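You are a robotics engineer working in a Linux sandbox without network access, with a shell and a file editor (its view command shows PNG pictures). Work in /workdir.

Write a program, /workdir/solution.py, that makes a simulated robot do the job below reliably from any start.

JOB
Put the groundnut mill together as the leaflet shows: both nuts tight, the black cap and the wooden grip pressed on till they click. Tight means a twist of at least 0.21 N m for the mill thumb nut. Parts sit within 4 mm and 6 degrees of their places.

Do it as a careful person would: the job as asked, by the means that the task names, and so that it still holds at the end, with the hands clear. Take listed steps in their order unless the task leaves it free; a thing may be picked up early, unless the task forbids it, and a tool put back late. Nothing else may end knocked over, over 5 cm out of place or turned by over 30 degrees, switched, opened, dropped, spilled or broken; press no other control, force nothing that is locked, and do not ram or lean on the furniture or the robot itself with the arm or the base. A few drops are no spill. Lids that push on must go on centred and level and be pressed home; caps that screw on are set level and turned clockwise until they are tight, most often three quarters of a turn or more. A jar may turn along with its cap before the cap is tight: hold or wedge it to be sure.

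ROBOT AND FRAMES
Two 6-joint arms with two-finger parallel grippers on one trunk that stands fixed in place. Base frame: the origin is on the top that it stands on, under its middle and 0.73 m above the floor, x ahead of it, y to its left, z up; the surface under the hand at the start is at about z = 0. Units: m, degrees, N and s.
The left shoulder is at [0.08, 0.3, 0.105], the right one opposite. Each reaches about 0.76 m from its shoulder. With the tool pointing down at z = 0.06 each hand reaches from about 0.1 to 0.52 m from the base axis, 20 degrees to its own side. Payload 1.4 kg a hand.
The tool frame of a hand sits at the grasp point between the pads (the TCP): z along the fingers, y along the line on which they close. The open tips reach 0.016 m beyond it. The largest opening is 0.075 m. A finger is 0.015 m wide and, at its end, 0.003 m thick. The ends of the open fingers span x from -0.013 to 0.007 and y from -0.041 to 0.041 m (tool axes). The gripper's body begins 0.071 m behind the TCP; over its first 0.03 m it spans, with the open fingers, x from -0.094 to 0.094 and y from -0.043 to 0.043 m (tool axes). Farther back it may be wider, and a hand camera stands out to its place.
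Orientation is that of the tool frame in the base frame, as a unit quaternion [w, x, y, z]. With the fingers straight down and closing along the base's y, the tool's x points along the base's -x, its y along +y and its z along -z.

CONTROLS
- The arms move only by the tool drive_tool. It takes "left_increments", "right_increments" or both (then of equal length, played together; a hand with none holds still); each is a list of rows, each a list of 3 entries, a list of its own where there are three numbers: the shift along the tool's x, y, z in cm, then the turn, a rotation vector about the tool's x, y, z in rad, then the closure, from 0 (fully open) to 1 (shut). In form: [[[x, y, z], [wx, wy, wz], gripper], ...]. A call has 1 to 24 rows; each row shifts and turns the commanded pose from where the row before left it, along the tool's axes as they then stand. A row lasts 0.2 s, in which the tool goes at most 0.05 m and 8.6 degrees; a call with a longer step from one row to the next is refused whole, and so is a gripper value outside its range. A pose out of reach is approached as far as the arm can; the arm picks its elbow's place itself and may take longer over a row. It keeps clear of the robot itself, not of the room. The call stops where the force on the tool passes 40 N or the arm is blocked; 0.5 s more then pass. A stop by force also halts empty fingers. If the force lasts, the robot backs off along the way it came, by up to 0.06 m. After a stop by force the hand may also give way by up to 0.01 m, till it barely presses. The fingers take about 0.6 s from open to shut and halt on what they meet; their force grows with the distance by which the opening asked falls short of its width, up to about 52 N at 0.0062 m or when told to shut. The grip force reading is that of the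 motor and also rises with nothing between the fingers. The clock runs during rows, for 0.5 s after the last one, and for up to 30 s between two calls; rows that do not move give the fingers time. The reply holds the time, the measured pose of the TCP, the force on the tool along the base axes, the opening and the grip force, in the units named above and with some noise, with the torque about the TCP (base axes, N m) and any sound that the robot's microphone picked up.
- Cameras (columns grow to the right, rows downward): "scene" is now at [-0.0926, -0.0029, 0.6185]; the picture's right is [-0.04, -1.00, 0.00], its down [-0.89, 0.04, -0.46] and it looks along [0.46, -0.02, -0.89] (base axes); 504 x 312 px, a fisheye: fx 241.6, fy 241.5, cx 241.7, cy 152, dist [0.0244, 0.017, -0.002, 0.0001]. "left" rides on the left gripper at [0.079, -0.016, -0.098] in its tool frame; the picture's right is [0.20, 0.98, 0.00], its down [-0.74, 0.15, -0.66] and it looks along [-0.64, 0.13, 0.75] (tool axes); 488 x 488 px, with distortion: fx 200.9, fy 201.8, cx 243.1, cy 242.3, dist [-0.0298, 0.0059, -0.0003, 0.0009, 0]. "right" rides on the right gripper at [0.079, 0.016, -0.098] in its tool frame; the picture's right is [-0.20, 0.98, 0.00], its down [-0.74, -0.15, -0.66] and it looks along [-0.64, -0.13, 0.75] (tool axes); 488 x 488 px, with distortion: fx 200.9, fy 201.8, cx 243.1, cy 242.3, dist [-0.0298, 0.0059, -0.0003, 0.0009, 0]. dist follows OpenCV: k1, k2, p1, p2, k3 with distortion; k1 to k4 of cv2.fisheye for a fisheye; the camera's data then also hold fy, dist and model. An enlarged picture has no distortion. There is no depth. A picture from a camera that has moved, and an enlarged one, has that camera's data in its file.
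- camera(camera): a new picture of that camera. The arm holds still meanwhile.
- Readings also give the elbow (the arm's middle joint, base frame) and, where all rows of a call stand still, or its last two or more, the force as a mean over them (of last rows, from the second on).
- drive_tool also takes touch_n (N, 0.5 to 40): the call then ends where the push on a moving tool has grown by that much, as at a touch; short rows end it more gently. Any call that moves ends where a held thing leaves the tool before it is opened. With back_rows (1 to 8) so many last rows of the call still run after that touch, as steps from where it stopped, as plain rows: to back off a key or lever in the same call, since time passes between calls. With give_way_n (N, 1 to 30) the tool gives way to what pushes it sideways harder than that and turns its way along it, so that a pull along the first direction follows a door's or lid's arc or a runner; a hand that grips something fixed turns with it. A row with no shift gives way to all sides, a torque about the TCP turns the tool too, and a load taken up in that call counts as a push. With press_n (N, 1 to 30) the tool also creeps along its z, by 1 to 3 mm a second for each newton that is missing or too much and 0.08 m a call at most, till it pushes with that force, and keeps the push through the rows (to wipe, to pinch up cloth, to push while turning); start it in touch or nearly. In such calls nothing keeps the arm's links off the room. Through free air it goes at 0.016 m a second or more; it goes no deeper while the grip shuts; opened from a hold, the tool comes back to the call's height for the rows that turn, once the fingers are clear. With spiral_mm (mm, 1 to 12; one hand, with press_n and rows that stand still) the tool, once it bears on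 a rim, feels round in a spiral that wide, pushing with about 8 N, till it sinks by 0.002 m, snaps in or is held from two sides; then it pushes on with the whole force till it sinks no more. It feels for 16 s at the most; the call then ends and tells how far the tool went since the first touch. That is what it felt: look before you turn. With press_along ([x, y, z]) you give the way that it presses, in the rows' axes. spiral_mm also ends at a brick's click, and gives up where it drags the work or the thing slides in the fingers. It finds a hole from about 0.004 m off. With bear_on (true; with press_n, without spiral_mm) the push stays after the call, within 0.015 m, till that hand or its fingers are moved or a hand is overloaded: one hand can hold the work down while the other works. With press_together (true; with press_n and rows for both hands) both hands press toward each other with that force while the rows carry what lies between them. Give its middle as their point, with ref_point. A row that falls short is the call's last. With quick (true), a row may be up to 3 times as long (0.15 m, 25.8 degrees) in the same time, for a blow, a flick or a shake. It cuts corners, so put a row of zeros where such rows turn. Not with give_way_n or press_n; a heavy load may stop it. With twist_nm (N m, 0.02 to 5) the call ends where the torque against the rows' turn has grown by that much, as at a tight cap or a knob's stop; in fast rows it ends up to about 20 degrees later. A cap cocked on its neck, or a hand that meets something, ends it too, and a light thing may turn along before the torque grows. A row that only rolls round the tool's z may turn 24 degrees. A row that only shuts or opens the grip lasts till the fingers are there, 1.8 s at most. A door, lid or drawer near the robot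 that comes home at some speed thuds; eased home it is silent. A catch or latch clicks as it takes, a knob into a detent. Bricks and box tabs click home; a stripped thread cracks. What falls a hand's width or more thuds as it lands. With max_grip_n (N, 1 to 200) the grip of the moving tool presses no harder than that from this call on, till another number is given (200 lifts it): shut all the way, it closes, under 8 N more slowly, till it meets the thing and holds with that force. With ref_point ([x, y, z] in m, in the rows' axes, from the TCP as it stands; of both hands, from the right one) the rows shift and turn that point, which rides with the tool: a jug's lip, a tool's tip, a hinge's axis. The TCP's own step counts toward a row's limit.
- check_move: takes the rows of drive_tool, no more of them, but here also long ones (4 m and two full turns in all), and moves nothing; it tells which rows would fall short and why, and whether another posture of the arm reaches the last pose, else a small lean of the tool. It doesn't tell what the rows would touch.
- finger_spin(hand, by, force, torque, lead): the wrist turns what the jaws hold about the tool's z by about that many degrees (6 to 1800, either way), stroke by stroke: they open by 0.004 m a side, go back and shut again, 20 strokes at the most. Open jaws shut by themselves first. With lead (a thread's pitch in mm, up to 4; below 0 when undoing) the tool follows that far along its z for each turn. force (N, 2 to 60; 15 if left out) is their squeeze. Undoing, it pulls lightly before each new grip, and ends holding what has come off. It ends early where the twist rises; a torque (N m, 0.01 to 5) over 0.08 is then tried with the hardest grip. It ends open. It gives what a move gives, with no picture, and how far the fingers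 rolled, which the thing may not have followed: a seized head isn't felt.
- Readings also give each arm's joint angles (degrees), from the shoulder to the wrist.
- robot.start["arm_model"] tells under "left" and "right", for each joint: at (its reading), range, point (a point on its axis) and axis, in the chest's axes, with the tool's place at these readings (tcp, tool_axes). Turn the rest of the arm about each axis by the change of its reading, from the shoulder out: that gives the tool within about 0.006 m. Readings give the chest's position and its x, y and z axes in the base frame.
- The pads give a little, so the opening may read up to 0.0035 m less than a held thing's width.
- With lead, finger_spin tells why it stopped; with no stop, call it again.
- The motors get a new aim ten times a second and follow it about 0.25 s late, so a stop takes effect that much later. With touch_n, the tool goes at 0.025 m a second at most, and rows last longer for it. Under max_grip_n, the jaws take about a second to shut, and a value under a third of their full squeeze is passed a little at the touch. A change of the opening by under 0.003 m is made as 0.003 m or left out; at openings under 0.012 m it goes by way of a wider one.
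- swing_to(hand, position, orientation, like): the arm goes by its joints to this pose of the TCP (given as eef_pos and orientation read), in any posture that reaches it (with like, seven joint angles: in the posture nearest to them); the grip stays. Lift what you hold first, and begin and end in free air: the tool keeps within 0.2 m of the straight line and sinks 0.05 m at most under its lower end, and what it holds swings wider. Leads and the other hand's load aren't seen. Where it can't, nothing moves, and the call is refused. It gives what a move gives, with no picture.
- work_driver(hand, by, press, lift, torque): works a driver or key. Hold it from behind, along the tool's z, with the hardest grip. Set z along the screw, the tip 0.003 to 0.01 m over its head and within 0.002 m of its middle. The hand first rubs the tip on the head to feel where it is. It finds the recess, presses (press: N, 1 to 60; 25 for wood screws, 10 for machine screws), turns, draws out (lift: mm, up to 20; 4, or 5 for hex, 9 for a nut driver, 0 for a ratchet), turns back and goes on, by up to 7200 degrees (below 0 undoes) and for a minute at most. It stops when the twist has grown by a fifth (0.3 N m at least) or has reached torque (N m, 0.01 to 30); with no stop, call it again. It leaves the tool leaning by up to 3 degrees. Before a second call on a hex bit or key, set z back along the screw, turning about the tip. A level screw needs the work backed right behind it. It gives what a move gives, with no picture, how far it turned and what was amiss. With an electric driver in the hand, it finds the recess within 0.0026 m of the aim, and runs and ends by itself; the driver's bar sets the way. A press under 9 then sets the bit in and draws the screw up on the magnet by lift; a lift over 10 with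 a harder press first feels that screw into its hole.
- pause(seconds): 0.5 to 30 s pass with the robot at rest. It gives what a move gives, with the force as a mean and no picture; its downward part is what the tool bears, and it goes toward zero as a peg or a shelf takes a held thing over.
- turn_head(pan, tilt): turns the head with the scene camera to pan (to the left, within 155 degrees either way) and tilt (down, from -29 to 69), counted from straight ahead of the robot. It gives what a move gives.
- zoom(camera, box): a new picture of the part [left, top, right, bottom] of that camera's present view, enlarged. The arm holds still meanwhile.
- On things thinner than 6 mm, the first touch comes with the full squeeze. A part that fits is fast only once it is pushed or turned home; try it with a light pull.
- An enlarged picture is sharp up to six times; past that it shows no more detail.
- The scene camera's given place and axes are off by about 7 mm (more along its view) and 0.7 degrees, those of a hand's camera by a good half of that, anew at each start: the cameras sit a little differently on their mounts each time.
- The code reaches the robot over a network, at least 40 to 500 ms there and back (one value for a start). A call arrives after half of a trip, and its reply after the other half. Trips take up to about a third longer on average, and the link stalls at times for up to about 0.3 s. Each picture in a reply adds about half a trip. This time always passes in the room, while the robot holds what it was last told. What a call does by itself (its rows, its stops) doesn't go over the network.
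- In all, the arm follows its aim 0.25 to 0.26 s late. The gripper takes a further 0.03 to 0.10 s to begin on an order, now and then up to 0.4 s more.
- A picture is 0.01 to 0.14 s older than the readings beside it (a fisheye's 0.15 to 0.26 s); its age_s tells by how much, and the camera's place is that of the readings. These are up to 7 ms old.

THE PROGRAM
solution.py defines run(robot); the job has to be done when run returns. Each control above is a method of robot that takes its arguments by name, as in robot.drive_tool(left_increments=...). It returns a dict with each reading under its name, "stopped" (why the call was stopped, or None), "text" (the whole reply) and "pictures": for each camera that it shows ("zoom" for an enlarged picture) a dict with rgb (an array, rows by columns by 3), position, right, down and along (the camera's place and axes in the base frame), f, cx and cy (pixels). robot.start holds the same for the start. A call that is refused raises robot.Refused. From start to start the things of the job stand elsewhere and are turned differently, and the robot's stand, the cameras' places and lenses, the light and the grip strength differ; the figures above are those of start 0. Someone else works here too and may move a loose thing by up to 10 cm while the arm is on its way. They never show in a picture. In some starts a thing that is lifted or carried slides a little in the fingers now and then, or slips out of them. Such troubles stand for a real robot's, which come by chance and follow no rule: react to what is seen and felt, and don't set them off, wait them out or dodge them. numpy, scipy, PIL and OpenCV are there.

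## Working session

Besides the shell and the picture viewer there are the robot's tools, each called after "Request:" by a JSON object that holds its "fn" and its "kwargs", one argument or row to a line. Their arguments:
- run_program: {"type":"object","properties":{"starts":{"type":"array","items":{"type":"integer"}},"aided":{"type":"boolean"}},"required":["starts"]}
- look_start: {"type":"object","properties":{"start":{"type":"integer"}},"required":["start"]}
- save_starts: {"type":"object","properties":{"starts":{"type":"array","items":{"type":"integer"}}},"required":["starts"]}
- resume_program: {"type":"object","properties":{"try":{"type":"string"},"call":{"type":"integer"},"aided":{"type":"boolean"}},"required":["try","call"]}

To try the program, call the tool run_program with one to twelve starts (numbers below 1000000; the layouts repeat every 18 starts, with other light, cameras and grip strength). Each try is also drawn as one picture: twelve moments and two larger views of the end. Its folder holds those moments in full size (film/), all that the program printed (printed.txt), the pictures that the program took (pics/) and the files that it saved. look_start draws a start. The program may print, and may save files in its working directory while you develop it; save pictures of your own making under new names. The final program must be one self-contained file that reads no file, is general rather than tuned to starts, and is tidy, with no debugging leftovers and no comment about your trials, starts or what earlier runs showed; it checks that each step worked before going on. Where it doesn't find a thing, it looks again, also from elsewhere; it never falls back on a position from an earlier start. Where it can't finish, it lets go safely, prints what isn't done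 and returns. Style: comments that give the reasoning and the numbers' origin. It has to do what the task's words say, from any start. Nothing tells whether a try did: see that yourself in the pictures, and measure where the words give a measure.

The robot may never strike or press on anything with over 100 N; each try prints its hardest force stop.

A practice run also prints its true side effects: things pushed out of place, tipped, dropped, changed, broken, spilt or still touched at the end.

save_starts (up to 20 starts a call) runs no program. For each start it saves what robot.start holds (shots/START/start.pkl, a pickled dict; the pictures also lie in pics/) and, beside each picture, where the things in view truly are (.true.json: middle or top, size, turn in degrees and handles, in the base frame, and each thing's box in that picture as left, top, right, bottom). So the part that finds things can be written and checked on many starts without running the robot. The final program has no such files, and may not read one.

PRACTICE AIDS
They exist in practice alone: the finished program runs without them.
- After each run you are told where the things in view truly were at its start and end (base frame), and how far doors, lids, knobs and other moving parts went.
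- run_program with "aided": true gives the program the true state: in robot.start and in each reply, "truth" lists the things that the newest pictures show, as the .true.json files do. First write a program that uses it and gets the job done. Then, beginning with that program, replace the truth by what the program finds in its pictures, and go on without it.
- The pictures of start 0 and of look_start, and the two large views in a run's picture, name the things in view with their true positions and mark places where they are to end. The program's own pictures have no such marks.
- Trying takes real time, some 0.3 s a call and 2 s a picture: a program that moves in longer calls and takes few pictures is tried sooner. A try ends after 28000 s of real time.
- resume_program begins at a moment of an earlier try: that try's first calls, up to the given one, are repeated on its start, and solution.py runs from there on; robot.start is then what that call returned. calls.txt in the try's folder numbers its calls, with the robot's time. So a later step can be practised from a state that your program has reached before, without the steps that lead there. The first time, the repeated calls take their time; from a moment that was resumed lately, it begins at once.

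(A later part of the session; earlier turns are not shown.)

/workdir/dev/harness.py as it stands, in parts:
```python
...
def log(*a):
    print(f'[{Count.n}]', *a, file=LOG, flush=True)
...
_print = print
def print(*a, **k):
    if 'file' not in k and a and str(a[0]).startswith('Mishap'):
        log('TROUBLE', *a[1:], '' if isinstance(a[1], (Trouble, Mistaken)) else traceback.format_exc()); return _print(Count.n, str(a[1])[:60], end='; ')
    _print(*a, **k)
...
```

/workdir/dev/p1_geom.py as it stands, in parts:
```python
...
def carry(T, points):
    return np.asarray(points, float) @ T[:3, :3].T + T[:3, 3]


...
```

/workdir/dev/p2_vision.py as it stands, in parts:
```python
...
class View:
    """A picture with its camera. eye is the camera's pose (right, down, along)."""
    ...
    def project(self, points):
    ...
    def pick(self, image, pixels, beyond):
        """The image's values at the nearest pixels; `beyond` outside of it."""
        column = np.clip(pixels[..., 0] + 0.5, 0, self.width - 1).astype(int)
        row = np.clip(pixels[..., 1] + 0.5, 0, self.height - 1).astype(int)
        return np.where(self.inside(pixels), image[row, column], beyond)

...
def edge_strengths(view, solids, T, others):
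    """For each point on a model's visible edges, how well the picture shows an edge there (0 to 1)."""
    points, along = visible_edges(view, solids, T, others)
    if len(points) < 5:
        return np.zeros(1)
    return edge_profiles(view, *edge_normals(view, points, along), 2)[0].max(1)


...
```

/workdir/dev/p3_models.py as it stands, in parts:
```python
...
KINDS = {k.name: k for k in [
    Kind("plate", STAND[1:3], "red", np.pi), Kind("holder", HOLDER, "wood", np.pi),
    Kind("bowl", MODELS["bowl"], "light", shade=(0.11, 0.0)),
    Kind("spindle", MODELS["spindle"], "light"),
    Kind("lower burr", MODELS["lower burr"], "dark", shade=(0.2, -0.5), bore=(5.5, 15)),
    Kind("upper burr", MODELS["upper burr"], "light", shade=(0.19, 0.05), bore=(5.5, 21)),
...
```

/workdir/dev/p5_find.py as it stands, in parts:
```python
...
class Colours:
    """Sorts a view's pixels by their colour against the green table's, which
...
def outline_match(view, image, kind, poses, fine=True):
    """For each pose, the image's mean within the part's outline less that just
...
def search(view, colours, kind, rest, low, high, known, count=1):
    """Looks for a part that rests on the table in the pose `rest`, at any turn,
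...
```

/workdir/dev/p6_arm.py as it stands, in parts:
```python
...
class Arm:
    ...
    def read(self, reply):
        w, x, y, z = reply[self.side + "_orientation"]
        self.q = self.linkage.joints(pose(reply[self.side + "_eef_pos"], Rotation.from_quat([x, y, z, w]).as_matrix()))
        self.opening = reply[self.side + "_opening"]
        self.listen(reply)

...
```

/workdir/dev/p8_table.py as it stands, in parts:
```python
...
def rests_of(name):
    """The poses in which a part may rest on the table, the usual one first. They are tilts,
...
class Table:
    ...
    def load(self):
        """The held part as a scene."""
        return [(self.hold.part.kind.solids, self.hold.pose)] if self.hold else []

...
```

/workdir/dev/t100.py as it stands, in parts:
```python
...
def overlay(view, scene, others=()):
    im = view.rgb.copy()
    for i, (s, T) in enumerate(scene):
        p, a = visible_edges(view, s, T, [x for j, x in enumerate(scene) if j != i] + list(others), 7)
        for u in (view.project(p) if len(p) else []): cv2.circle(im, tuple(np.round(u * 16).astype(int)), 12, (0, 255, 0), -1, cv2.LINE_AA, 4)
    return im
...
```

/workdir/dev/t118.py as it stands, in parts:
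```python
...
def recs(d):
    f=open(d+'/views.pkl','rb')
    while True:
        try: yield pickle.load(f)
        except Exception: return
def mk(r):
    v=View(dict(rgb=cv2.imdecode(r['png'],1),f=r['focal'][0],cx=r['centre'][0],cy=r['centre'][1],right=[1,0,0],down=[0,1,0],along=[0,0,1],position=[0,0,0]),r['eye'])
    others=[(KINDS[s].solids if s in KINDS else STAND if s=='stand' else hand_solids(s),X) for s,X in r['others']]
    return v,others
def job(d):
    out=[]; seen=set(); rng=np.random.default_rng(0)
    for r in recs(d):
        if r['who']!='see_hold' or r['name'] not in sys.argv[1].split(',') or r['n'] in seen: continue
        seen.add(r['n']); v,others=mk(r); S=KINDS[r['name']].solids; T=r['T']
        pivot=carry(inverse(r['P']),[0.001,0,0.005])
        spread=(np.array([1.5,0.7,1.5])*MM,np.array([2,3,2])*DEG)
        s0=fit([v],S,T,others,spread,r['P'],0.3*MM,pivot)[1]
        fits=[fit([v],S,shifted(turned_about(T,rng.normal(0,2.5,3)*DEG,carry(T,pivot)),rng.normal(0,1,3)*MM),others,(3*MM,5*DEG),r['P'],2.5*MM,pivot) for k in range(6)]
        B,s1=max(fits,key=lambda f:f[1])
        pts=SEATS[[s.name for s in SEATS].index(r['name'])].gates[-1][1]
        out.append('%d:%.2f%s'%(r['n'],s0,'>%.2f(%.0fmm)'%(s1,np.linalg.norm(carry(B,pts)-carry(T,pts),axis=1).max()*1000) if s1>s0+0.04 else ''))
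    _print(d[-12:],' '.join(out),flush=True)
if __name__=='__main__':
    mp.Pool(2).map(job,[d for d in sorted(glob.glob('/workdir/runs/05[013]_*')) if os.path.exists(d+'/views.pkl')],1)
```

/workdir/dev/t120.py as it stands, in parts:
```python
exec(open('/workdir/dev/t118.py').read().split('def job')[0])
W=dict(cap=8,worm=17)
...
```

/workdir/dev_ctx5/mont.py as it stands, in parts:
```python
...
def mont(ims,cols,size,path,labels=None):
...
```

```bash
cd /workdir/dev; W=200 ./lg 056_start209 150 211 'travel|   sag|TRUTH|see_lean|second_eye' | head -90
```

```text
[150] drive l 11 [394.7 9.6 260.6] F [-3 4 -4] M [-0.06 -0.07 0.03] o 73.5 g 0 
[151] drive l 7 [349.5 56.1 270.5] F [-3 0 -5] M [-0.02 -0.09 0.08] o 73.5 g 0 
[152] get_bearings stand sup 0.67 d [-1.14 -1.11 -1.35] r [ 0.41 -0.35 0.69]
[152] learn left [ 0.89 -0.15 0.09 3.82 -1.85 0.67] [ 3.51 -0.17 -0.48] [ 0.01 -0.1 0.04]
[152] RISE upper burr 0.3 sup 0.69 TRUE [406, 21, 88] yaw 46 tilt 0
[152] #### saved 4 cpu 69
[152] === TAKE worm right merit 0.60 at [ 290.58 -104.36 16.99] head 40 tilt 39 -> head 50 tilt 39 pt [ 0. 0. 22.] twist 0 skew 0 SEAT
[153] drive l 24 [299.2 298.3 555. ] F [-1 0 3] M [0.08 0.1 0. ] o 73.5 g 0 
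[154] drive l 4 [299.8 299.7 536.2] F [ 0 -2 3] M [0.02 0.1 0.05] o 73.5 g 0 
[155] drive r 21 [296.6 -89.6 95. ] F [0 0 3] M [-0.11 0.03 -0.06] o 40.0 g 0 
[156] drive r 1 [296.5 -88.7 95.2] F [-3 -2 -1] M [-0.09 0. -0.05] o 43.0 g 0 
[157] sight worm sup 0.83 d [-2.29 1.7 -0.46] r [-0.07 -0.13 0. ]
[157] learn right [ 0.17 -0.05 0.05 4.12 -1. -0.72] [ 6.45 -1.46 -0.44] [-0.05 0.02 -0.05]
[158] drive r 4 [293.7 -93.7 68.3] F [0 1 3] M [-0.03 0.11 0.01] o 43.0 g 0 
[159] drive r 2 [293.9 -92.2 67.4] F [1 0 3] M [-0.15 0.01 -0.02] o 43.0 g 0 
[160] sight worm sup 0.82 d [ 0.08 -0.77 0.36] r [-0.04 -0.08 -0. ]
[160] learn right [ 0.2 -0.03 0.04 4.15 -1.01 -0.69] [ 6.54 -0.79 -0.9 ] [-0.11 0.06 -0. ]
[161] drive r 5 {'touch_n': 25} [291.4 -92.2 37.4] F [0 0 4] M [-0.09 0.1 -0.09] o 43.0 g 0 
[162] sight worm sup 0.82 d [-0.55 0.16 -0.37] r [-0.03 0. 0. ]
[162] learn right [ 0.23 -0.02 0.02 4.18 -1.03 -0.67] [ 7.17 -1.07 -0.64] [-0.13 0.03 0.01]
[163] drive r 2 [292.7 -91.2 34. ] F [-2 -2 -1] M [-0.04 0.02 -0.03] o 43.0 g 0 
[164] drive r 2 [292.7 -91.2 34.3] F [ 1 0 -1] M [ 0.03 0.04 -0.04] o 43.0 g 0 
[165] drive r 1 [292.3 -91.3 33.9] F [3 2 2] M [-0.1 0.12 -0.06] o 22.3 g 58 
[166] drive r 7 [289.2 -95.1 88.8] F [ 0 1 -4] M [ 0.03 -0.05 -0.07] o 22.3 g 58 
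[167] see_hold worm sup 0.86 d [-0.04 -0.45 -0.79] r [-0.01 -0.14 0. ]
[168] drive r 24 [402.2 30.1 268.6] F [-7 -5 -8] M [ 0.04 -0.07 -0.05] o 22.3 g 58 
[169] get_bearings stand sup 0.69 d [ 1.31 0.4 -0.79] r [ 0.23 -0.13 0.27]
[169] learn right [ 0.3 0.01 -0.02 4.27 -1.12 -0.6 ] [ 3.71 -0.11 -0.55] [0.18 0.18 0.05]
[169] see_hold worm sup 0.63 d [-0.29 -0.42 -0.2 ] r [ 0.5 1.09 -0.41]
[169] OBS worm [ -1.15 -0.81 234.71] lean [-0.08 1.29] yaw 59.9 TRUE [404, 19, 252] yaw -6 tilt 0
[170] drive r 3 [404.4 31. 253.8] F [7 6 6] M [-0.13 0.04 -0.05] o 22.3 g 58 
[171] drive r 2 [404.6 31.3 254.1] F [7 7 6] M [-0.08 0.04 -0.03] o 22.2 g 58 
[172] drive r 2 [403.4 31.2 253.8] F [6 5 5] M [-0.07 0.02 -0.03] o 22.2 g 58 
[173] drive r 2 [403.5 30.5 254.1] F [ 0 -1 -4] M [-0.07 0.05 -0.05] o 22.2 g 58 
[174] get_bearings stand sup 0.69 d [ 0.18 -0.18 1.24] r [ 0.17 -0.08 0.04]
[174] learn right [ 0.37 -0.01 -0.04 4.33 -1.22 -0.53] [ 3.91 -0.14 -1.67] [0.18 0.29 0.04]
[175] see_hold worm sup 0.56 d [-0.41 -0.66 -0.14] r [ 0.67 0.85 -0.55]
[175] PEG [ 1.38 6.66 -0.12] TRUE [406, 23, 124] yaw -38 tilt 2
[175] OBS worm [ -0.64 -6.61 219.46] lean [-0.37 0.47] yaw 60.0 TRUE [406, 20, 236] yaw -6 tilt 1
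[176] drive r 2 [403.3 36.2 257.6] F [-6 -5 -8] M [ 0.01 -0.14 -0.04] o 22.2 g 58 
[177] drive r 2 [404.3 36.5 253.9] F [-6 -5 -7] M [ 0. -0.08 0.01] o 22.2 g 58 
[178] drive r 2 [404.2 37.2 255. ] F [-7 -5 -8] M [-0.02 -0.14 -0.02] o 22.2 g 58 
[179] get_bearings stand sup 0.62 d [-0.4 2.07 -2.7 ] r [-1.34 0.51 0.18]
[179] get_bearings stand sup 0.63 d [-0.07 0. 0.13] r [-0.03 0.01 -0.05]
[179] learn right [ 0.2 0.07 -0.06 4.27 -1.06 -0.63] [ 2.2 -8.25 0.02] [ 0.07 -0.96 0.28]
[180] see_hold worm sup 0.53 d [-0.5 -0.42 0.09] r [ 0.39 0.77 -0.31]
[180] PEG [ 4.32 6.8 -0.21] TRUE [406, 23, 124] yaw -38 tilt 2
[180] OBS worm [ -4. -7.49 222.58] lean [ 0.03 -2.16] yaw 59.5 TRUE [408, 25, 238] yaw -7 tilt 2
[181] drive r 2 [407.7 44.6 252. ] F [-7 -6 -9] M [ 0.12 -0.04 -0.02] o 22.2 g 58 
[182] drive r 2 [408.9 45.8 252.1] F [-6 -6 -7] M [0.1 0.02 0.05] o 22.2 g 58 
[183] get_bearings stand sup 0.55 d [-1.88 -2.69 -2.52] r [-0.71 -0.03 0.14]
[183] get_bearings stand sup 0.56 d [-0.16 -0.01 0.08] r [-0.05 -0.01 -0.07]
[183] learn right [ 0.06 0.22 -0.12 4.27 -0.88 -0.67] [ -0.39 -11.69 1.14] [-0.18 -1.36 0.56]
[184] see_hold worm sup 0.49 d [-0.3 -0.28 -0.22] r [ 0.58 1.15 -0.48]
[184] PEG [ 6.24 6.88 -0.3 ] TRUE [406, 23, 124] yaw -38 tilt 2
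[184] OBS worm [ -3.3 -4.66 223.15] lean [-0.2 -0.07] yaw 60.1 TRUE [412, 33, 236] yaw -6 tilt 0
[185] drive r 2 [411.7 51.1 248.5] F [-6 -6 -8] M [ 0.13 -0.03 0.04] o 22.2 g 58 
[186] drive r 2 [412.1 51.5 249.2] F [-6 -8 -7] M [ 0.07 -0.07 0.11] o 22.2 g 58 
[187] drive r 2 [413.1 50.9 249.9] F [-3 -3 -2] M [ 0.08 -0.07 0.08] o 22.2 g 58 
[188] get_bearings stand sup 0.48 d [-1.87 -1.87 -4.89] r [-0.32 0.53 0.61]
[188] get_bearings stand sup 0.50 d [-1.03 -1.89 0.22] r [ 0.34 -0.12 -0.2 ]
[189] get_bearings stand sup 0.57 d [-6.07 -8.14 0.71] r [0.03 0.27 0.13]
[189] get_bearings stand sup 0.59 d [ 1.32 -0.14 0.56] r [-0.1 0.5 0.37]
[189] learn right [ 0.04 0.22 -0.14 4.25 -0.92 -0.68] [ -2.83 -10.13 0.06] [ 0.57 -1.78 0.56]
[190] see_hold worm sup 0.53 d [-0.41 -0.57 0. ] r [ 0.62 0.61 -0.51]
[190] PEG [ 3.76 5.64 -0.16] TRUE [405, 23, 124] yaw -38 tilt 2
[190] OBS worm [ 1.33 3.35 219.43] lean [-1.19 -0.29] yaw 59.6 TRUE [416, 39, 233] yaw -6 tilt 1
[191] drive r 2 [412. 47.9 250.5] F [-3 -1 -2] M [ 0.02 -0.06 -0.06] o 22.2 g 58 
[192] get_bearings stand sup 0.50 d [-2.08 -1.11 -5.47] r [ 0.1 -0.42 -0.15]
[192] get_bearings stand sup 0.50 d [ 0. -0.01 -0.06] r [-0.02 0.02 -0.02]
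[193] get_bearings stand sup 0.54 d [-2.94 -5.47 0.03] r [ 0.08 -0.06 -0.09]
[193] get_bearings stand sup 0.55 d [ 0.05 -0.02 -0.06] r [-0. 0.02 0.01]
[193] learn right [ 0.03 0.22 -0.14 4.26 -0.91 -0.7 ] [-3.58 -9.96 0.2 ] [ 0.53 -1.69 0.5 ]
[194] see_hold worm sup 0.50 d [-0.33 -0.27 -0.22] r [ 0.58 1.15 -0.48]
[194] PEG [ 4.82 7.41 -0.26] TRUE [406, 23, 124] yaw -38 tilt 3
[194] OBS worm [ -2.07 0.16 220.79] lean [ 0.14 -0.1 ] yaw 60.1 TRUE [414, 38, 234] yaw -6 tilt 1
[195] drive r 2 [413.6 48.6 250.1] F [-6 -4 -5] M [ 0.01 -0.05 -0.11] o 22.2 g 58 
[196] drive r 2 [413.7 48.5 250.1] F [-5 -2 -3] M [-0.02 0.01 -0.07] o 22.2 g 58 
[197] drive r 2 [415.4 49. 249.3] F [-7 -5 -7] M [ 0.04 -0.08 -0.08] o 22.2 g 57 
[198] get_bearings stand sup 0.50 d [-2.96 -2.81 -5.04] r [ 0.01 -0.28 0.19]
[198] get_bearings stand sup 0.51 d [-0.44 -0.7 0.47] r [ 0.04 -0. -0.14]
[199] get_bearings stand sup 0.59 d [-4.84 -8.34 0.74] r [ 0.43 -0.14 0.16]
[199] get_bearings stand sup 0.62 d [-1.35 -0.78 0.09] r [ 0.14 -0.32 -0.33]
[199] learn right [ 0.04 0.21 -0.15 4.28 -0.91 -0.69] [-1.74 -7.13 -0.35] [ 0.35 -0.99 0.44]
[200] see_hold worm sup 0.54 d [-0.41 -0.41 -0.07] r [ 0.87 0.84 -0.71]
[200] PEG [ 5.04 6.42 -0.27] TRUE [406, 23, 124] yaw -38 tilt 2
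[200] OBS worm [ 2.38 3.8 219.13] lean [0.16 0.52] yaw 60.3 TRUE [417, 38, 233] yaw -6 tilt 2
[201] drive r 2 [412.6 44.9 246.2] F [-1 -2 -5] M [ 0.01 -0.02 -0.05] o 22.2 g 58 
[202] drive r 2 [415.3 46.3 253. ] F [-3 -2 -4] M [-0.12 0.02 -0.02] o 22.2 g 58 
[203] drive r 2 [413.6 46.5 249. ] F [8 7 6] M [-0.13 0. -0.01] o 22.2 g 58 
```

```bash
cd /workdir/dev; ./pic 056_start209 370 4 f016[0-9]_see_hold f017[0-9]_see_hold f018[0-9]_see_hold f019[0-9]_see_hold f020[0-9]_see_hold f0210_see_hold f0184_get
```

```text
10
```

View /tmp/m.png

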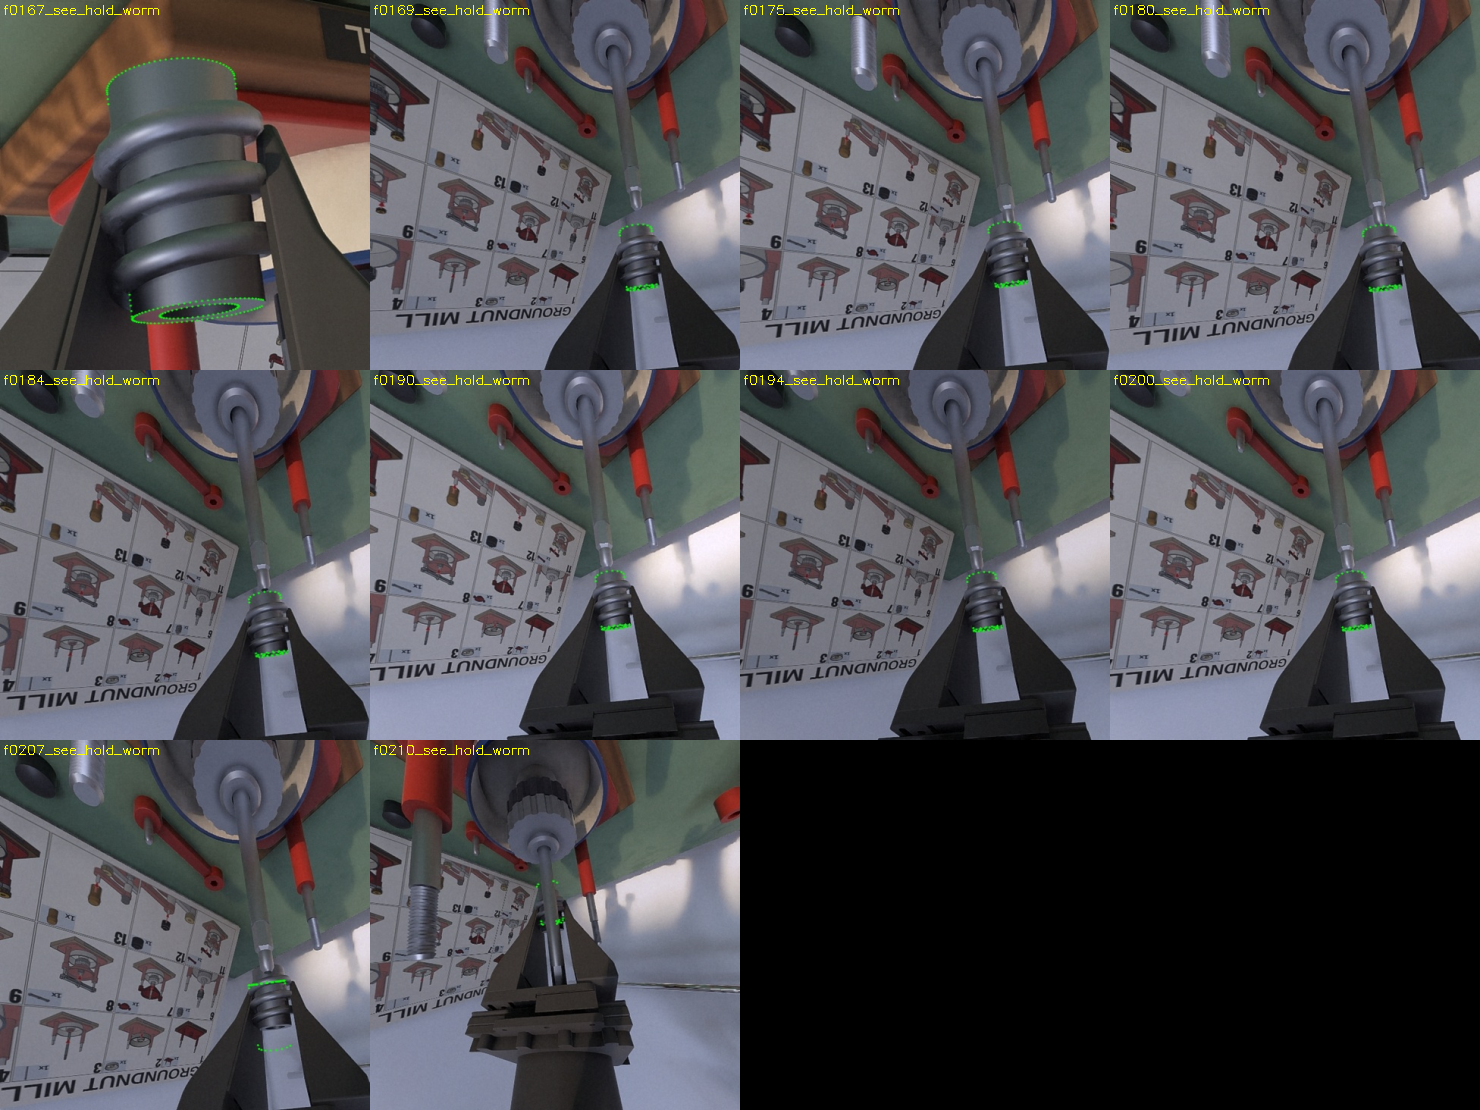

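```bash
cd /workdir/dev; W=220 ./lg 056_start209 230 560 '  drive|get_bearings|travel|   sag|learn|reconsider' | grep -v "^\[[0-9]*\] TRUTH" | cut -c1-200 | head -70; grep TRUTH ../runs/056_start209/log.txt | sed -n 3,5p | cut -c1-700
```

```text
[230] sight worm sup 0.65 d [ 0.08 1.36 -0.2 ] r [-0.07 0.1 0.09]
[233] sight worm sup 0.57 d [-0.11 -0.16 -5.11] r [ 0.01 -0.01 -0.21]
[240] see_hold worm sup 0.58 d [-1.16 0.45 -0.03] r [ 0.03 -0.31 0.06]
[243] see_hold worm sup 0.58 d [-1.05 0.53 -0.3 ] r [-0.11 -0.46 -0.24]
[247] === TAKE worm right merit 0.54 at [ 260. -130. 12.1] head -60 tilt 32 -> head 10 tilt 58 pt [ 0. 0. 22.] twist 0 skew 0 SEAT
[252] sight worm sup 0.33 d [ 0.71 10.21 0.39] r [-0.02 -0.01 0.76]
[252] sight worm sup 0.33 d [ 0.55 10.64 0.68] r [0.03 0.02 0.56]
[252] sight worm sup 0.37 d [-8.71 11.15 -0.89] r [0.26 0.17 3.61]
[252] sight worm sup 0.36 d [-1.25 8.67 1.32] r [-0.06 -0.03 4.95]
[252] sight worm sup 0.29 d [-10.55 10.25 -0.55] r [-0.04 -0.03 -3.24]
[253] TROUBLE the worm is not where it was 
[262] SURVEY [396.85 20.04] [('holder', [440, -271]), ('hopper', [178, 196]), ('crank', [519, 59]), ('bridge', [137, 39]), ('nut', [363, -267]), ('nut', [461, -145]), ('grip', [231, -24]), ('collar', 
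[297] TROUBLE the worm does not show 
[306] SURVEY [396.85 20.04] [('holder', [440, -271]), ('hopper', [178, 196]), ('crank', [519, 59]), ('bridge', [137, 39]), ('nut', [363, -267]), ('nut', [461, -145]), ('grip', [231, -24]), ('collar', 
[340] TROUBLE no arm can bring the worm from where it lies 
[341] TROUBLE no arm can bring the worm from where it lies 
[342] TROUBLE no arm can bring the worm from where it lies 
[351] SURVEY [396.85 20.04] [('holder', [440, -271]), ('hopper', [178, 196]), ('crank', [519, 59]), ('bridge', [137, 39]), ('nut', [363, -267]), ('nut', [461, -145]), ('grip', [231, -24]), ('collar', 
[354] TROUBLE no arm can bring the worm from where it lies 
[363] SURVEY [396.85 20.04] [('holder', [440, -271]), ('hopper', [178, 196]), ('crank', [519, 59]), ('bridge', [137, 39]), ('nut', [363, -267]), ('nut', [461, -145]), ('grip', [231, -24]), ('collar', 
[402] TROUBLE the worm does not show 
[411] SURVEY [396.85 20.04] [('holder', [440, -271]), ('hopper', [178, 196]), ('crank', [519, 59]), ('bridge', [137, 39]), ('nut', [363, -267]), ('nut', [461, -145]), ('grip', [231, -24]), ('collar', 
[419] TROUBLE no arm can bring the worm from where it lies 
[428] SURVEY [396.85 20.04] [('holder', [440, -271]), ('hopper', [178, 196]), ('crank', [519, 59]), ('bridge', [137, 39]), ('nut', [363, -267]), ('nut', [461, -145]), ('grip', [231, -24]), ('collar', 
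[465] TROUBLE the worm does not show 
[474] SURVEY [396.85 20.04] [('holder', [440, -271]), ('hopper', [178, 196]), ('crank', [519, 59]), ('bridge', [137, 39]), ('nut', [363, -267]), ('nut', [461, -145]), ('grip', [231, -24]), ('collar', 
[518] TROUBLE the worm does not show 
[526] SURVEY [396.85 20.04] [('holder', [440, -271]), ('hopper', [178, 196]), ('crank', [519, 59]), ('bridge', [137, 39]), ('nut', [363, -267]), ('nut', [461, -145]), ('grip', [231, -24]), ('collar', 
[536] === TAKE worm right merit 0.34 at [-88.93 -76.05 12.09] head -121 tilt 20 -> head 120 tilt 20 pt [ 0. 0. 22.] twist 0 skew 0 [161.5 -85.28]
[540] sight worm sup 0.13 d [ 8.07 -11.25 -2.42] r [ 0.09 -0.05 1.15]
[540] sight worm sup 0.13 d [ 7.45 -10.95 -2.21] r [ 0.01 -0.01 3.23]
[540] sight worm sup 0.13 d [ 8.61 -10.99 -1.2 ] r [-0.05 0.03 1.15]
[540] sight worm sup 0.12 d [ 9.31 -11.74 -2.19] r [ 0.18 -0.13 3.51]
[540] sight worm sup 0.14 d [ 8.64 -11.63 1.45] r [-0.06 0.02 -0.39]
[540] sight worm sup 0.14 d [ 7.16 -10.81 -2.32] r [-0.05 0.02 4.18]
[541] TROUBLE the worm lies otherwise than it seemed 
[543] === TAKE worm right merit 0.73 at [-82.35 -71.85 12.69] head 179 tilt 31 -> head 10 tilt 58 pt [ 0. 0. 22.] twist 0 skew 0 SEAT
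[545] sight worm sup 0.32 d [-9.09 23.08 9.06] r [ 0. -0.02 0.91]
[545] sight worm sup 0.34 d [ 0.66 26.9 1.34] r [ 0. -0.11 1.44]
[545] sight worm sup 0.34 d [-9.92 24.1 7.25] r [ 0. -0.03 0.19]
[545] sight worm sup 0.32 d [-9.81 25.36 5.89] r [ 0.01 -0.01 9.35]
[545] sight worm sup 0.29 d [ 0.53 26.74 0.45] r [-0. -0.04 -7.26]
[546] TROUBLE the worm is not where it was 
[547] TROUBLE there is no free way for the right arm 
[548] TROUBLE there is no free way for the right arm 
[550] TROUBLE there is no free way for the right arm 
[552] TROUBLE there is no free way for the right arm 
[262] TRUTH [('paste bowl', [405, 21, 47], 0), ('mill spindle', [405, 20, 124], 0), ('lower burr', [405, 21, 70], 0), ('upper burr', [405, 20, 88], 0), ('feed worm', [267, -125, 12], 90), ('mill hopper', [186, 196, 26], 0), ('bridge bar', [144, 39, 7], 0), ('spacer collar', [299, 37, 15], 0), ('mill crank', [527, 59, 21], 0), ('mill thumb nut', [469, -146, 10], 0), ('mill thumb nut', [371, -267, 10], 0), ('spindle cap', [547, -59, 10], 0), ('crank grip', [238, -24, 14], 87)]
[306] TRUTH [('paste bowl', [405, 21, 47], 0), ('mill spindle', [405, 20, 124], 0), ('lower burr', [405, 21, 70], 0), ('upper burr', [405, 20, 88], 0), ('feed worm', [267, -125, 12], 90), ('mill hopper', [186, 196, 26], 0), ('bridge bar', [144, 39, 7], 0), ('spacer collar', [299, 37, 15], 0), ('mill crank', [527, 59, 21], 0), ('mill thumb nut', [469, -146, 10], 0), ('mill thumb nut', [371, -267, 10], 0), ('spindle cap', [547, -59, 10], 0), ('crank grip', [238, -24, 14], 87)]
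[351] TRUTH [('paste bowl', [405, 21, 47], 0), ('mill spindle', [405, 20, 124], 0), ('lower burr', [405, 21, 70], 0), ('upper burr', [405, 20, 88], 0), ('feed worm', [267, -125, 12], 90), ('mill hopper', [186, 196, 26], 0), ('bridge bar', [144, 39, 7], 0), ('spacer collar', [299, 37, 15], 0), ('mill crank', [527, 59, 21], 0), ('mill thumb nut', [469, -146, 10], 0), ('mill thumb nut', [371, -267, 10], 0), ('spindle cap', [547, -59, 10], 0), ('crank grip', [238, -24, 14], 87)]
```

```bash
cd /workdir/dev; cat > /tmp/a.py <<'EOF'
import glob,re,numpy as np,collections
D=collections.defaultdict(list)
for f in glob.glob('/workdir/runs/05[0-6]_*/log.txt'):
    last=None
    for l in open(f):
        m=re.search(r'OBS (.*?) \[(.*?)\]',l)
        if m: last=(m[1],np.array(m[2].split(),float))
        if 'LOWERED True' in l and last:
            n,v=last
            if n=='nut': v=v.copy(); v[1]=abs(v[1])-72
            if n=='grip': v=v+[0,94,0]
            D[n].append((round(float(np.hypot(*v[:2])),1),f.split('/')[-2][-12:]))
for n,v in D.items(): print(n,len(v),np.median([a for a,_ in v]),sorted(v)[-4:])
EOF
python /tmp/a.py
```

```text
bowl 50 0.8 [(1.5, '056_start208'), (1.6, '051_start89'), (1.7, '050_start82'), (2.1, '055_start127')]
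spindle 48 0.9 [(2.2, '056_start202'), (2.2, '056_start204'), (3.9, '051_start85'), (4.5, '056_start208')]
lower burr 48 1.9500000000000002 [(4.5, '051_start107'), (4.8, '051_start85'), (4.8, '056_start210'), (5.0, '055_start126')]
upper burr 48 2.45 [(5.2, '050_start80'), (5.2, '051_start105'), (5.3, '050_start83'), (5.6, '050_start58')]
worm 46 2.95 [(5.2, '056_start211'), (5.6, '051_start81'), (5.6, '055_start123'), (16.6, '056_start209')]
hopper 45 1.4 [(2.1, '056_start211'), (3.2, '051_start107'), (4.2, '051_start89'), (6.4, '051_start105')]
bridge 45 0.7 [(1.5, '051_start89'), (1.5, '055_start127'), (1.5, '056_start207'), (1.8, '051_start85')]
nut 90 0.9 [(1.9, '055_start123'), (2.0, '051_start76'), (2.8, '050_start75'), (4.9, '051_start105')]
collar 44 1.4 [(2.0, '050_start86'), (2.0, '055_start129'), (2.1, '055_start121'), (2.9, '053_start117')]
crank 42 2.1500000000000004 [(3.7, '051_start79'), (3.7, '055_start125'), (3.8, '050_start84'), (4.2, '050_start80')]
cap 41 1.2 [(2.1, '050_start58'), (2.4, '050_start74'), (2.6, '056_start205'), (2.9, '056_start200')]
grip 39 2.6 [(7.6, '050_start61'), (8.8, '050_start74'), (10.9, '050_start58'), (15.0, '056_start205')]
```

```bash
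cd /workdir/dev; ./pic 056_start209 370 4 f0243_see_hold f0252_sight f0253_rec f0540_sight f0541 f0545_sight; cp /tmp/m.png /tmp/m1.png; ls ../runs/056_start209/head*; python - <<'EOF'
import pickle,cv2
h=pickle.load(open('/workdir/runs/056_start209/head0262.pkl','rb')); cv2.imwrite('/tmp/h.png',h['rgb'][...,::-1]); print(h['rgb'].shape)
EOF
```

```text
6
../runs/056_start209/head0014.pkl
../runs/056_start209/head0061.pkl
../runs/056_start209/head0067.pkl
../runs/056_start209/head0072.pkl
../runs/056_start209/head0075.pkl
../runs/056_start209/head0078.pkl
../runs/056_start209/head0105.pkl
../runs/056_start209/head0108.pkl
../runs/056_start209/head0132.pkl
../runs/056_start209/head0136.pkl
../runs/056_start209/head0140.pkl
../runs/056_start209/head0143.pkl
../runs/056_start209/head0146.pkl
../runs/056_start209/head0175.pkl
../runs/056_start209/head0180.pkl
../runs/056_start209/head0184.pkl
../runs/056_start209/head0190.pkl
../runs/056_start209/head0194.pkl
../runs/056_start209/head0200.pkl
../runs/056_start209/head0207.pkl
../runs/056_start209/head0215.pkl
../runs/056_start209/head0216.pkl
../runs/056_start209/head0224.pkl
../runs/056_start209/head0262.pkl
../runs/056_start209/head0306.pkl
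../runs/056_start209/head0351.pkl
../runs/056_start209/head0363.pkl
../runs/056_start209/head0411.pkl
../runs/056_start209/head0428.pkl
../runs/056_start209/head0474.pkl
../runs/056_start209/head0526.pkl
(1218, 1957, 3)
```

View /tmp/m1.png

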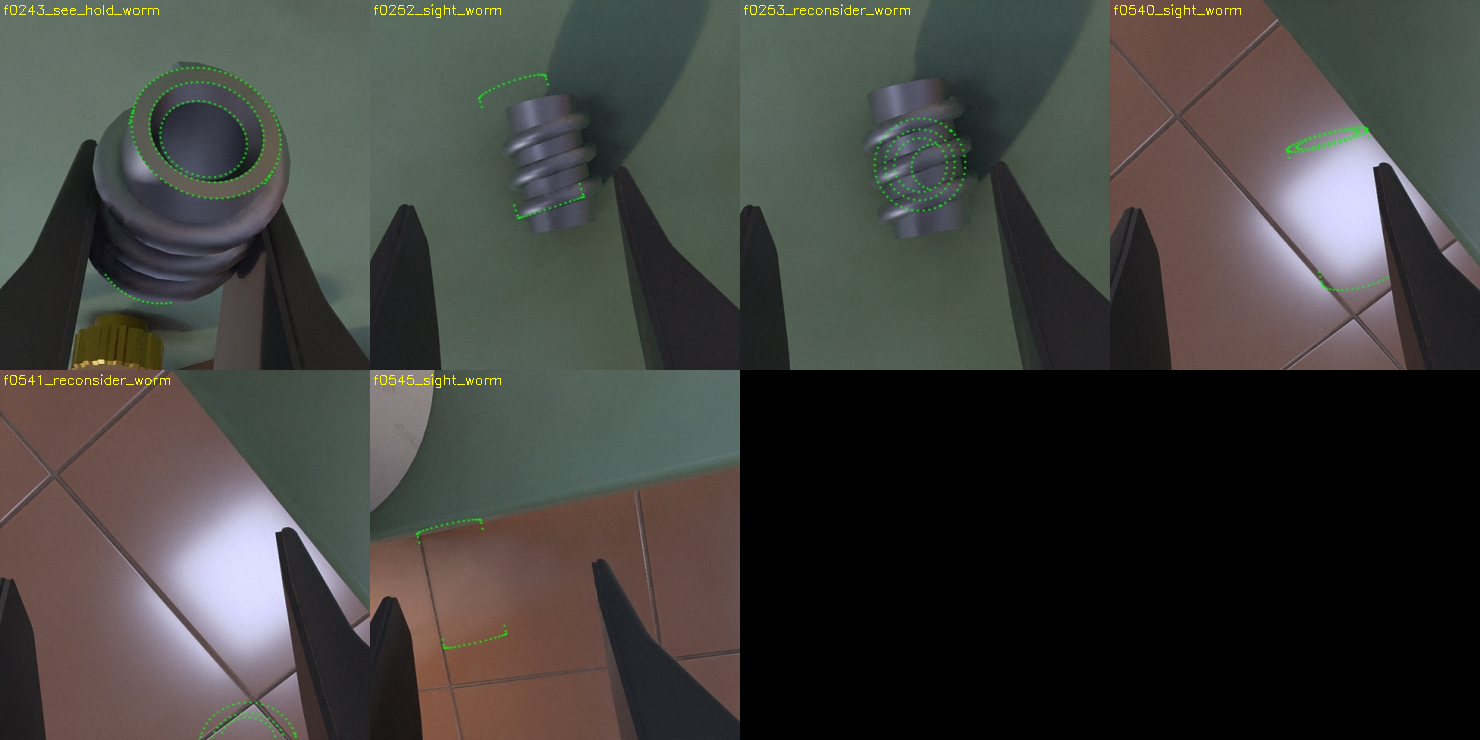

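View /tmp/h.png

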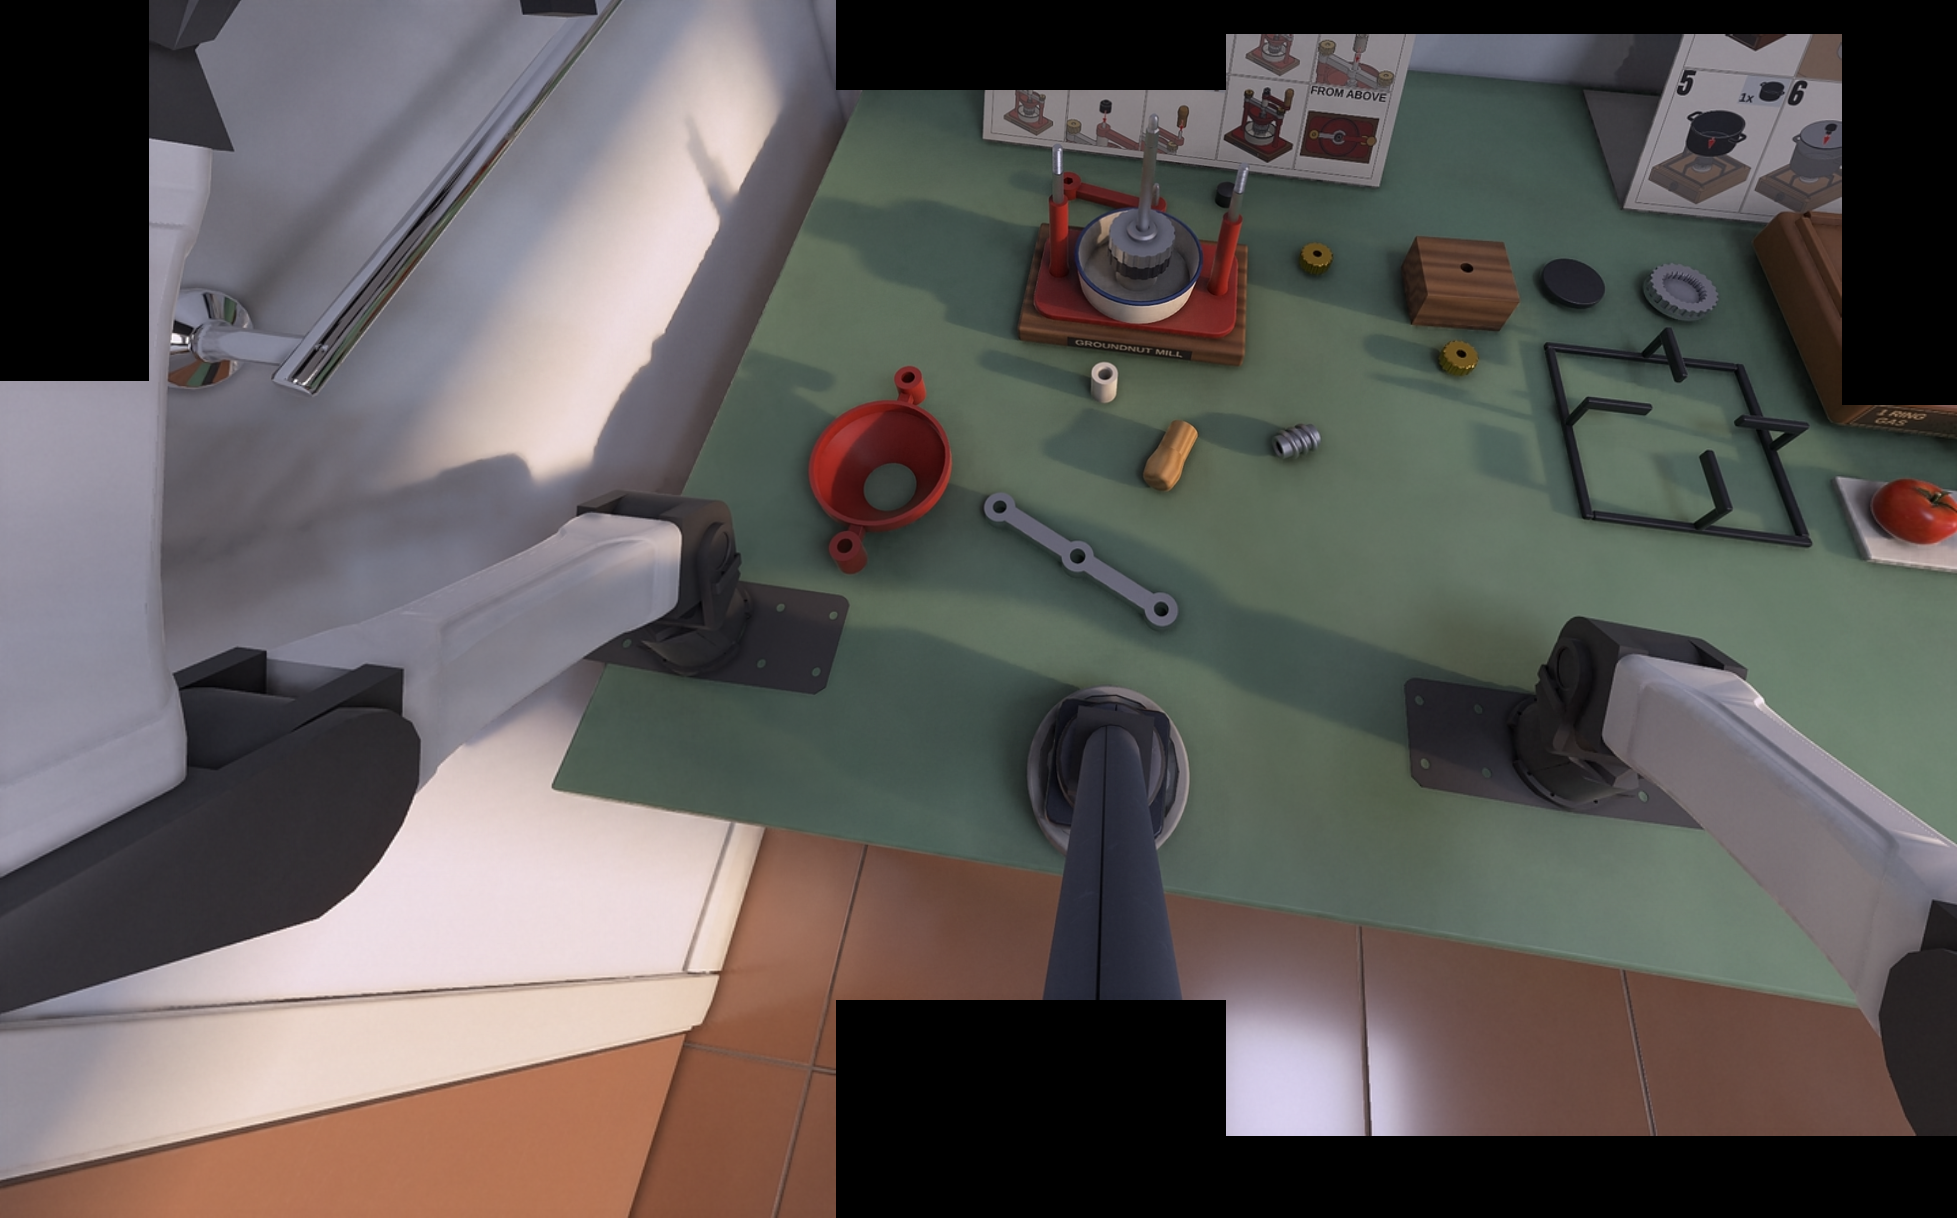

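```bash
cd /workdir/dev; cat > t123.py <<'EOF'
exec(open('/workdir/dev/t118.py').read().split("def job(d)")[0])
def hv(f):
    h=pickle.load(open(f,'rb'))
    return View(dict(rgb=h['rgb'],f=h['focal'][0],cx=h['centre'][0],cy=h['centre'][1],right=[1,0,0],down=[0,1,0],along=[0,0,1],position=[0,0,0]),h['eye']),h['truth']
if __name__=='__main__':
  v,tr=hv('/workdir/runs/056_start209/head0262.pkl'); c=Colours(v); k=KINDS['worm']; m=np.array([0.259,-0.125,0.012])
  ims=[]
  def show(v,c,m,r):
    u=v.project(m)[0].astype(int); cut=lambda I:I[max(u[1]-r,0):u[1]+r,max(u[0]-r,0):u[0]+r]
    ims.extend([cut(v.rgb).copy(),np.dstack([cut(c.masks['light']),cut(c.table),cut(c.masks['dark'])]).astype(np.uint8)*255])
    for rest in rests_of('worm'):
        f=search(v,c,k,rest,m-0.02,m+0.02,[])
        for s,T in f[:1]:
            px=v.project(carry(T,k.patch)); image=c.masks['light'].astype(np.float32); px=px[v.pick(image,px,0)>0.7]
            _print('%.2f'%s,'outline %.2f'%outline_match(v,image,k,T[None])[0],'edges %.2f'%edge_strengths(v,k.solids,T,[]).mean(),[np.percentile(v.pick(i,px,0),60).round(2) for i in (c.cool,c.bright)],carry(T,k.middle)*1000,T[:3,2])
            if abs(T[2,2])<0.5: ims.append(cut(overlay(v,[(k.solids,T)])))
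  show(v,c,m,45)
  for r in recs('/workdir/runs/056_start209'):
    if r['n']==253:
        v,o=mk(r); show(v,Colours(v),carry(r['P'],k.middle),130); break
  mont(ims,3,330,'/tmp/m.png')
EOF
python t123.py; sed -n 80,184p p2_vision.py
```

```text
0.64 outline 0.57 edges 0.32 [np.float32(0.23), np.float32(-0.05)] [ 258.43 -125.62   16.99] [-0.  0.  1.]
1.11 outline 0.68 edges 0.69 [np.float32(0.22), np.float32(-0.08)] [ 260.08 -124.65   12.08] [ 0.49 -0.87  0.  ]
0.75 outline 0.66 edges 0.37 [np.float32(0.23), np.float32(0.0)] [ 256.23 -127.26   16.99] [-0.  0. -1.]
0.27 outline 0.52 edges 0.30 [np.float32(0.28), np.float32(-0.07)] [ 253.04 -117.5    16.96] [-0.  0.  1.]
0.87 outline 0.73 edges 0.62 [np.float32(0.28), np.float32(-0.09)] [ 256.13 -122.52   12.07] [ 0.5  -0.87 -0.  ]
0.09 outline 0.41 edges 0.25 [np.float32(0.28), np.float32(-0.1)] [ 257.66 -118.75   17.03] [-0.  0. -1.]
    """How much like an edge (0 to 1) the picture is at each whole pixel up to
    `reach` along each normal, and that edge's offset to a fraction of a pixel."""
    offsets = np.arange(-reach - 2, reach + 3, dtype=float)
    line = pixels[:, None] + offsets[None, :, None] * normal[:, None]
    strips = [view.sample(view.log, line + s * tangent[:, None]) for s in (-1.5, 0, 1.5)]
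    mean = sum(strips) / 3
    across = np.linalg.norm(mean[:, 2:] - mean[:, :-2], axis=2) / 2
    lengthwise = np.linalg.norm(strips[2] - strips[0], axis=2)[:, 2:-2] / 3
    left, mid, right = across[:, :-2], across[:, 1:-1], across[:, 2:]
    peak = (mid > left) & (mid >= right)
    fine = offsets[2:-2] + np.where(peak, (right - left) / (2 * (2 * mid - left - right) + 1e-9), 0)
    # Sensor grain gives slopes of about 0.015 a pixel; clear edges 0.05 and more.
    strength = mid ** 2 / (mid ** 2 + 0.04 ** 2 + (2 * lengthwise) ** 2)
    return np.where(peak, strength, 0), fine


def fit(views, solids, T, others=(), spread=(5 * MM, 3 * DEG), prior=None, reach=4 * MM, pivot=None):
    """Moves the model from T until its edges lie on the pictures' edges.

    Each edge point is drawn to the picture's edges within a window that
    narrows from `reach` to about a pixel. `spread` is how far the model may
    plausibly be from `prior`: shift and turn, each one number or one for each
    axis of the frame, about `pivot` (else the model's middle). Returns the pose
    and its support: the share of the edges that the pictures bear out."""
    prior = T if prior is None else prior
    hull = hull_of(solids)
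    middle = (hull.min(0) + hull.max(0)) / 2 if pivot is None else pivot
    stiffness = np.diag(1 / np.r_[np.ones(3) * spread[0], np.ones(3) * spread[1]] ** 2)
    for stage in range(7):
        gathered = []
        centre = carry(T, middle)
        for view in views:
            points, along = visible_edges(view, solids, T, others)
            if len(points) < 5:
                continue
            pixels, tangent, normal = edge_normals(view, points, along)
            scale = view.focal[0] / length(points.mean(0) - view.eye[:3, 3])
            window = max(reach * scale * 0.55 ** stage if stage < 5 else 0, 1.2)
            strength, offset = edge_profiles(view, pixels, tangent, normal, int(min(2 * window + 2, 60)))
            slope = np.stack([np.sum((view.project(points + 1e-4 * e) - pixels) * normal, 1) / 1e-4
                              for e in np.eye(3)], 1)
            gathered.append((np.hstack([slope, np.cross(points - centre, slope)]), strength, offset, window))
        if not gathered:
            return T, 0.0
        away = np.r_[centre - carry(prior, middle), turn_of(T @ inverse(prior))]
        step = np.zeros(6)
        for _ in range(5):
            H, g, borne = stiffness.copy(), -stiffness @ (away + step), []
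            for J, strength, offset, window in gathered:
                miss = offset - (J @ step)[:, None]
                pull = strength * np.exp(-0.5 * (miss / window) ** 2)
                total = pull.sum(1) + 0.15  # the 0.15 stands for "no edge here"
                # Neighbouring points err alike, so each counts as 2 px off at best.
                weight = pull.sum(1) / total / (4 + window ** 2)
                H += J.T @ (J * weight[:, None])
                g += J.T @ ((pull * miss).sum(1) / total / (4 + window ** 2))
                borne.append(pull.max(1))
            step += np.linalg.solve(H, g)
        support = float(np.concatenate(borne).mean())
        T = shifted(turned_about(T, step[3:], centre), step[:3])
    return T, support


def edge_strengths(view, solids, T, others):
    """For each point on a model's visible edges, how well the picture shows an edge there (0 to 1)."""
    points, along = visible_edges(view, solids, T, others)
    if len(points) < 5:
        return np.zeros(1)
    return edge_profiles(view, *edge_normals(view, points, along), 2)[0].max(1)


def slide_to_edges(view, solids, T, others, reach):
    """Slides the model across the view, by up to `reach`, to where its edges
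    match best. Returns the pose there and the match (0 to 1)."""
    points, along = visible_edges(view, solids, T, others, spacing=8)
    if len(points) < 8:
        return T, 0.0
    depth = (points.mean(0) - view.eye[:3, 3]) @ view.eye[:3, 2]
    pixels, _, normal = edge_normals(view, points, along)
    span = reach * view.focal[0] / depth
    stride = max(span / 24, 1.0)
    soft = cv2.GaussianBlur(view.log, (0, 0), 0.7 * stride)
    slopes = [cv2.Sobel(soft, -1, 1 - i, i) * (stride + 1) / 16 for i in (0, 1)]
    steps = np.arange(-span, span + stride / 2, stride)
    shifts = np.stack(np.meshgrid(steps, steps), -1).reshape(-1, 2)
    at = pixels + shifts[:, None]
    gx, gy = (view.sample(slope, at) for slope in slopes)
    across = np.sum((gx * normal[:, :1] + gy * normal[:, 1:]) ** 2, 2)
    lengthwise = np.sum((gy * normal[:, :1] - gx * normal[:, 1:]) ** 2, 2)
    match = (across / (across + 0.04 ** 2 + 4 * lengthwise)).mean(1)
    best = int(np.argmax(match))
    return shifted(T, view.eye[:3, :2] @ (shifts[best] * depth / view.focal)), float(match[best])


def locate(view, solids, T, others, spread, reach, pivot=None, wide=False):
    """Fits a model that may be up to `reach` from T: across the view, and if the
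    search is `wide`, along it too. Returns its pose and support."""
    hull = carry(T, hull_of(solids))
    line = hull.mean(0) - view.eye[:3, 3]
    # Depths are so close together that the model's outline moves by about 1.5 mm from one to the next.
    count = int(reach / length(line) * np.ptp(hull, axis=0).max() / (3 * MM)) + 1 if wide else 0
    slid = sorted((slide_to_edges(view, solids, shifted(T, unit(line) * reach * n / max(count, 1)), others, reach)
                   for n in range(-count, count + 1)), key=lambda start: -start[1])
    return max((fit([view], solids, start, others, spread, T, 3 * MM, pivot)
                for start in [T] + [start for start, _ in slid[:3]]), key=lambda f: f[1])
```

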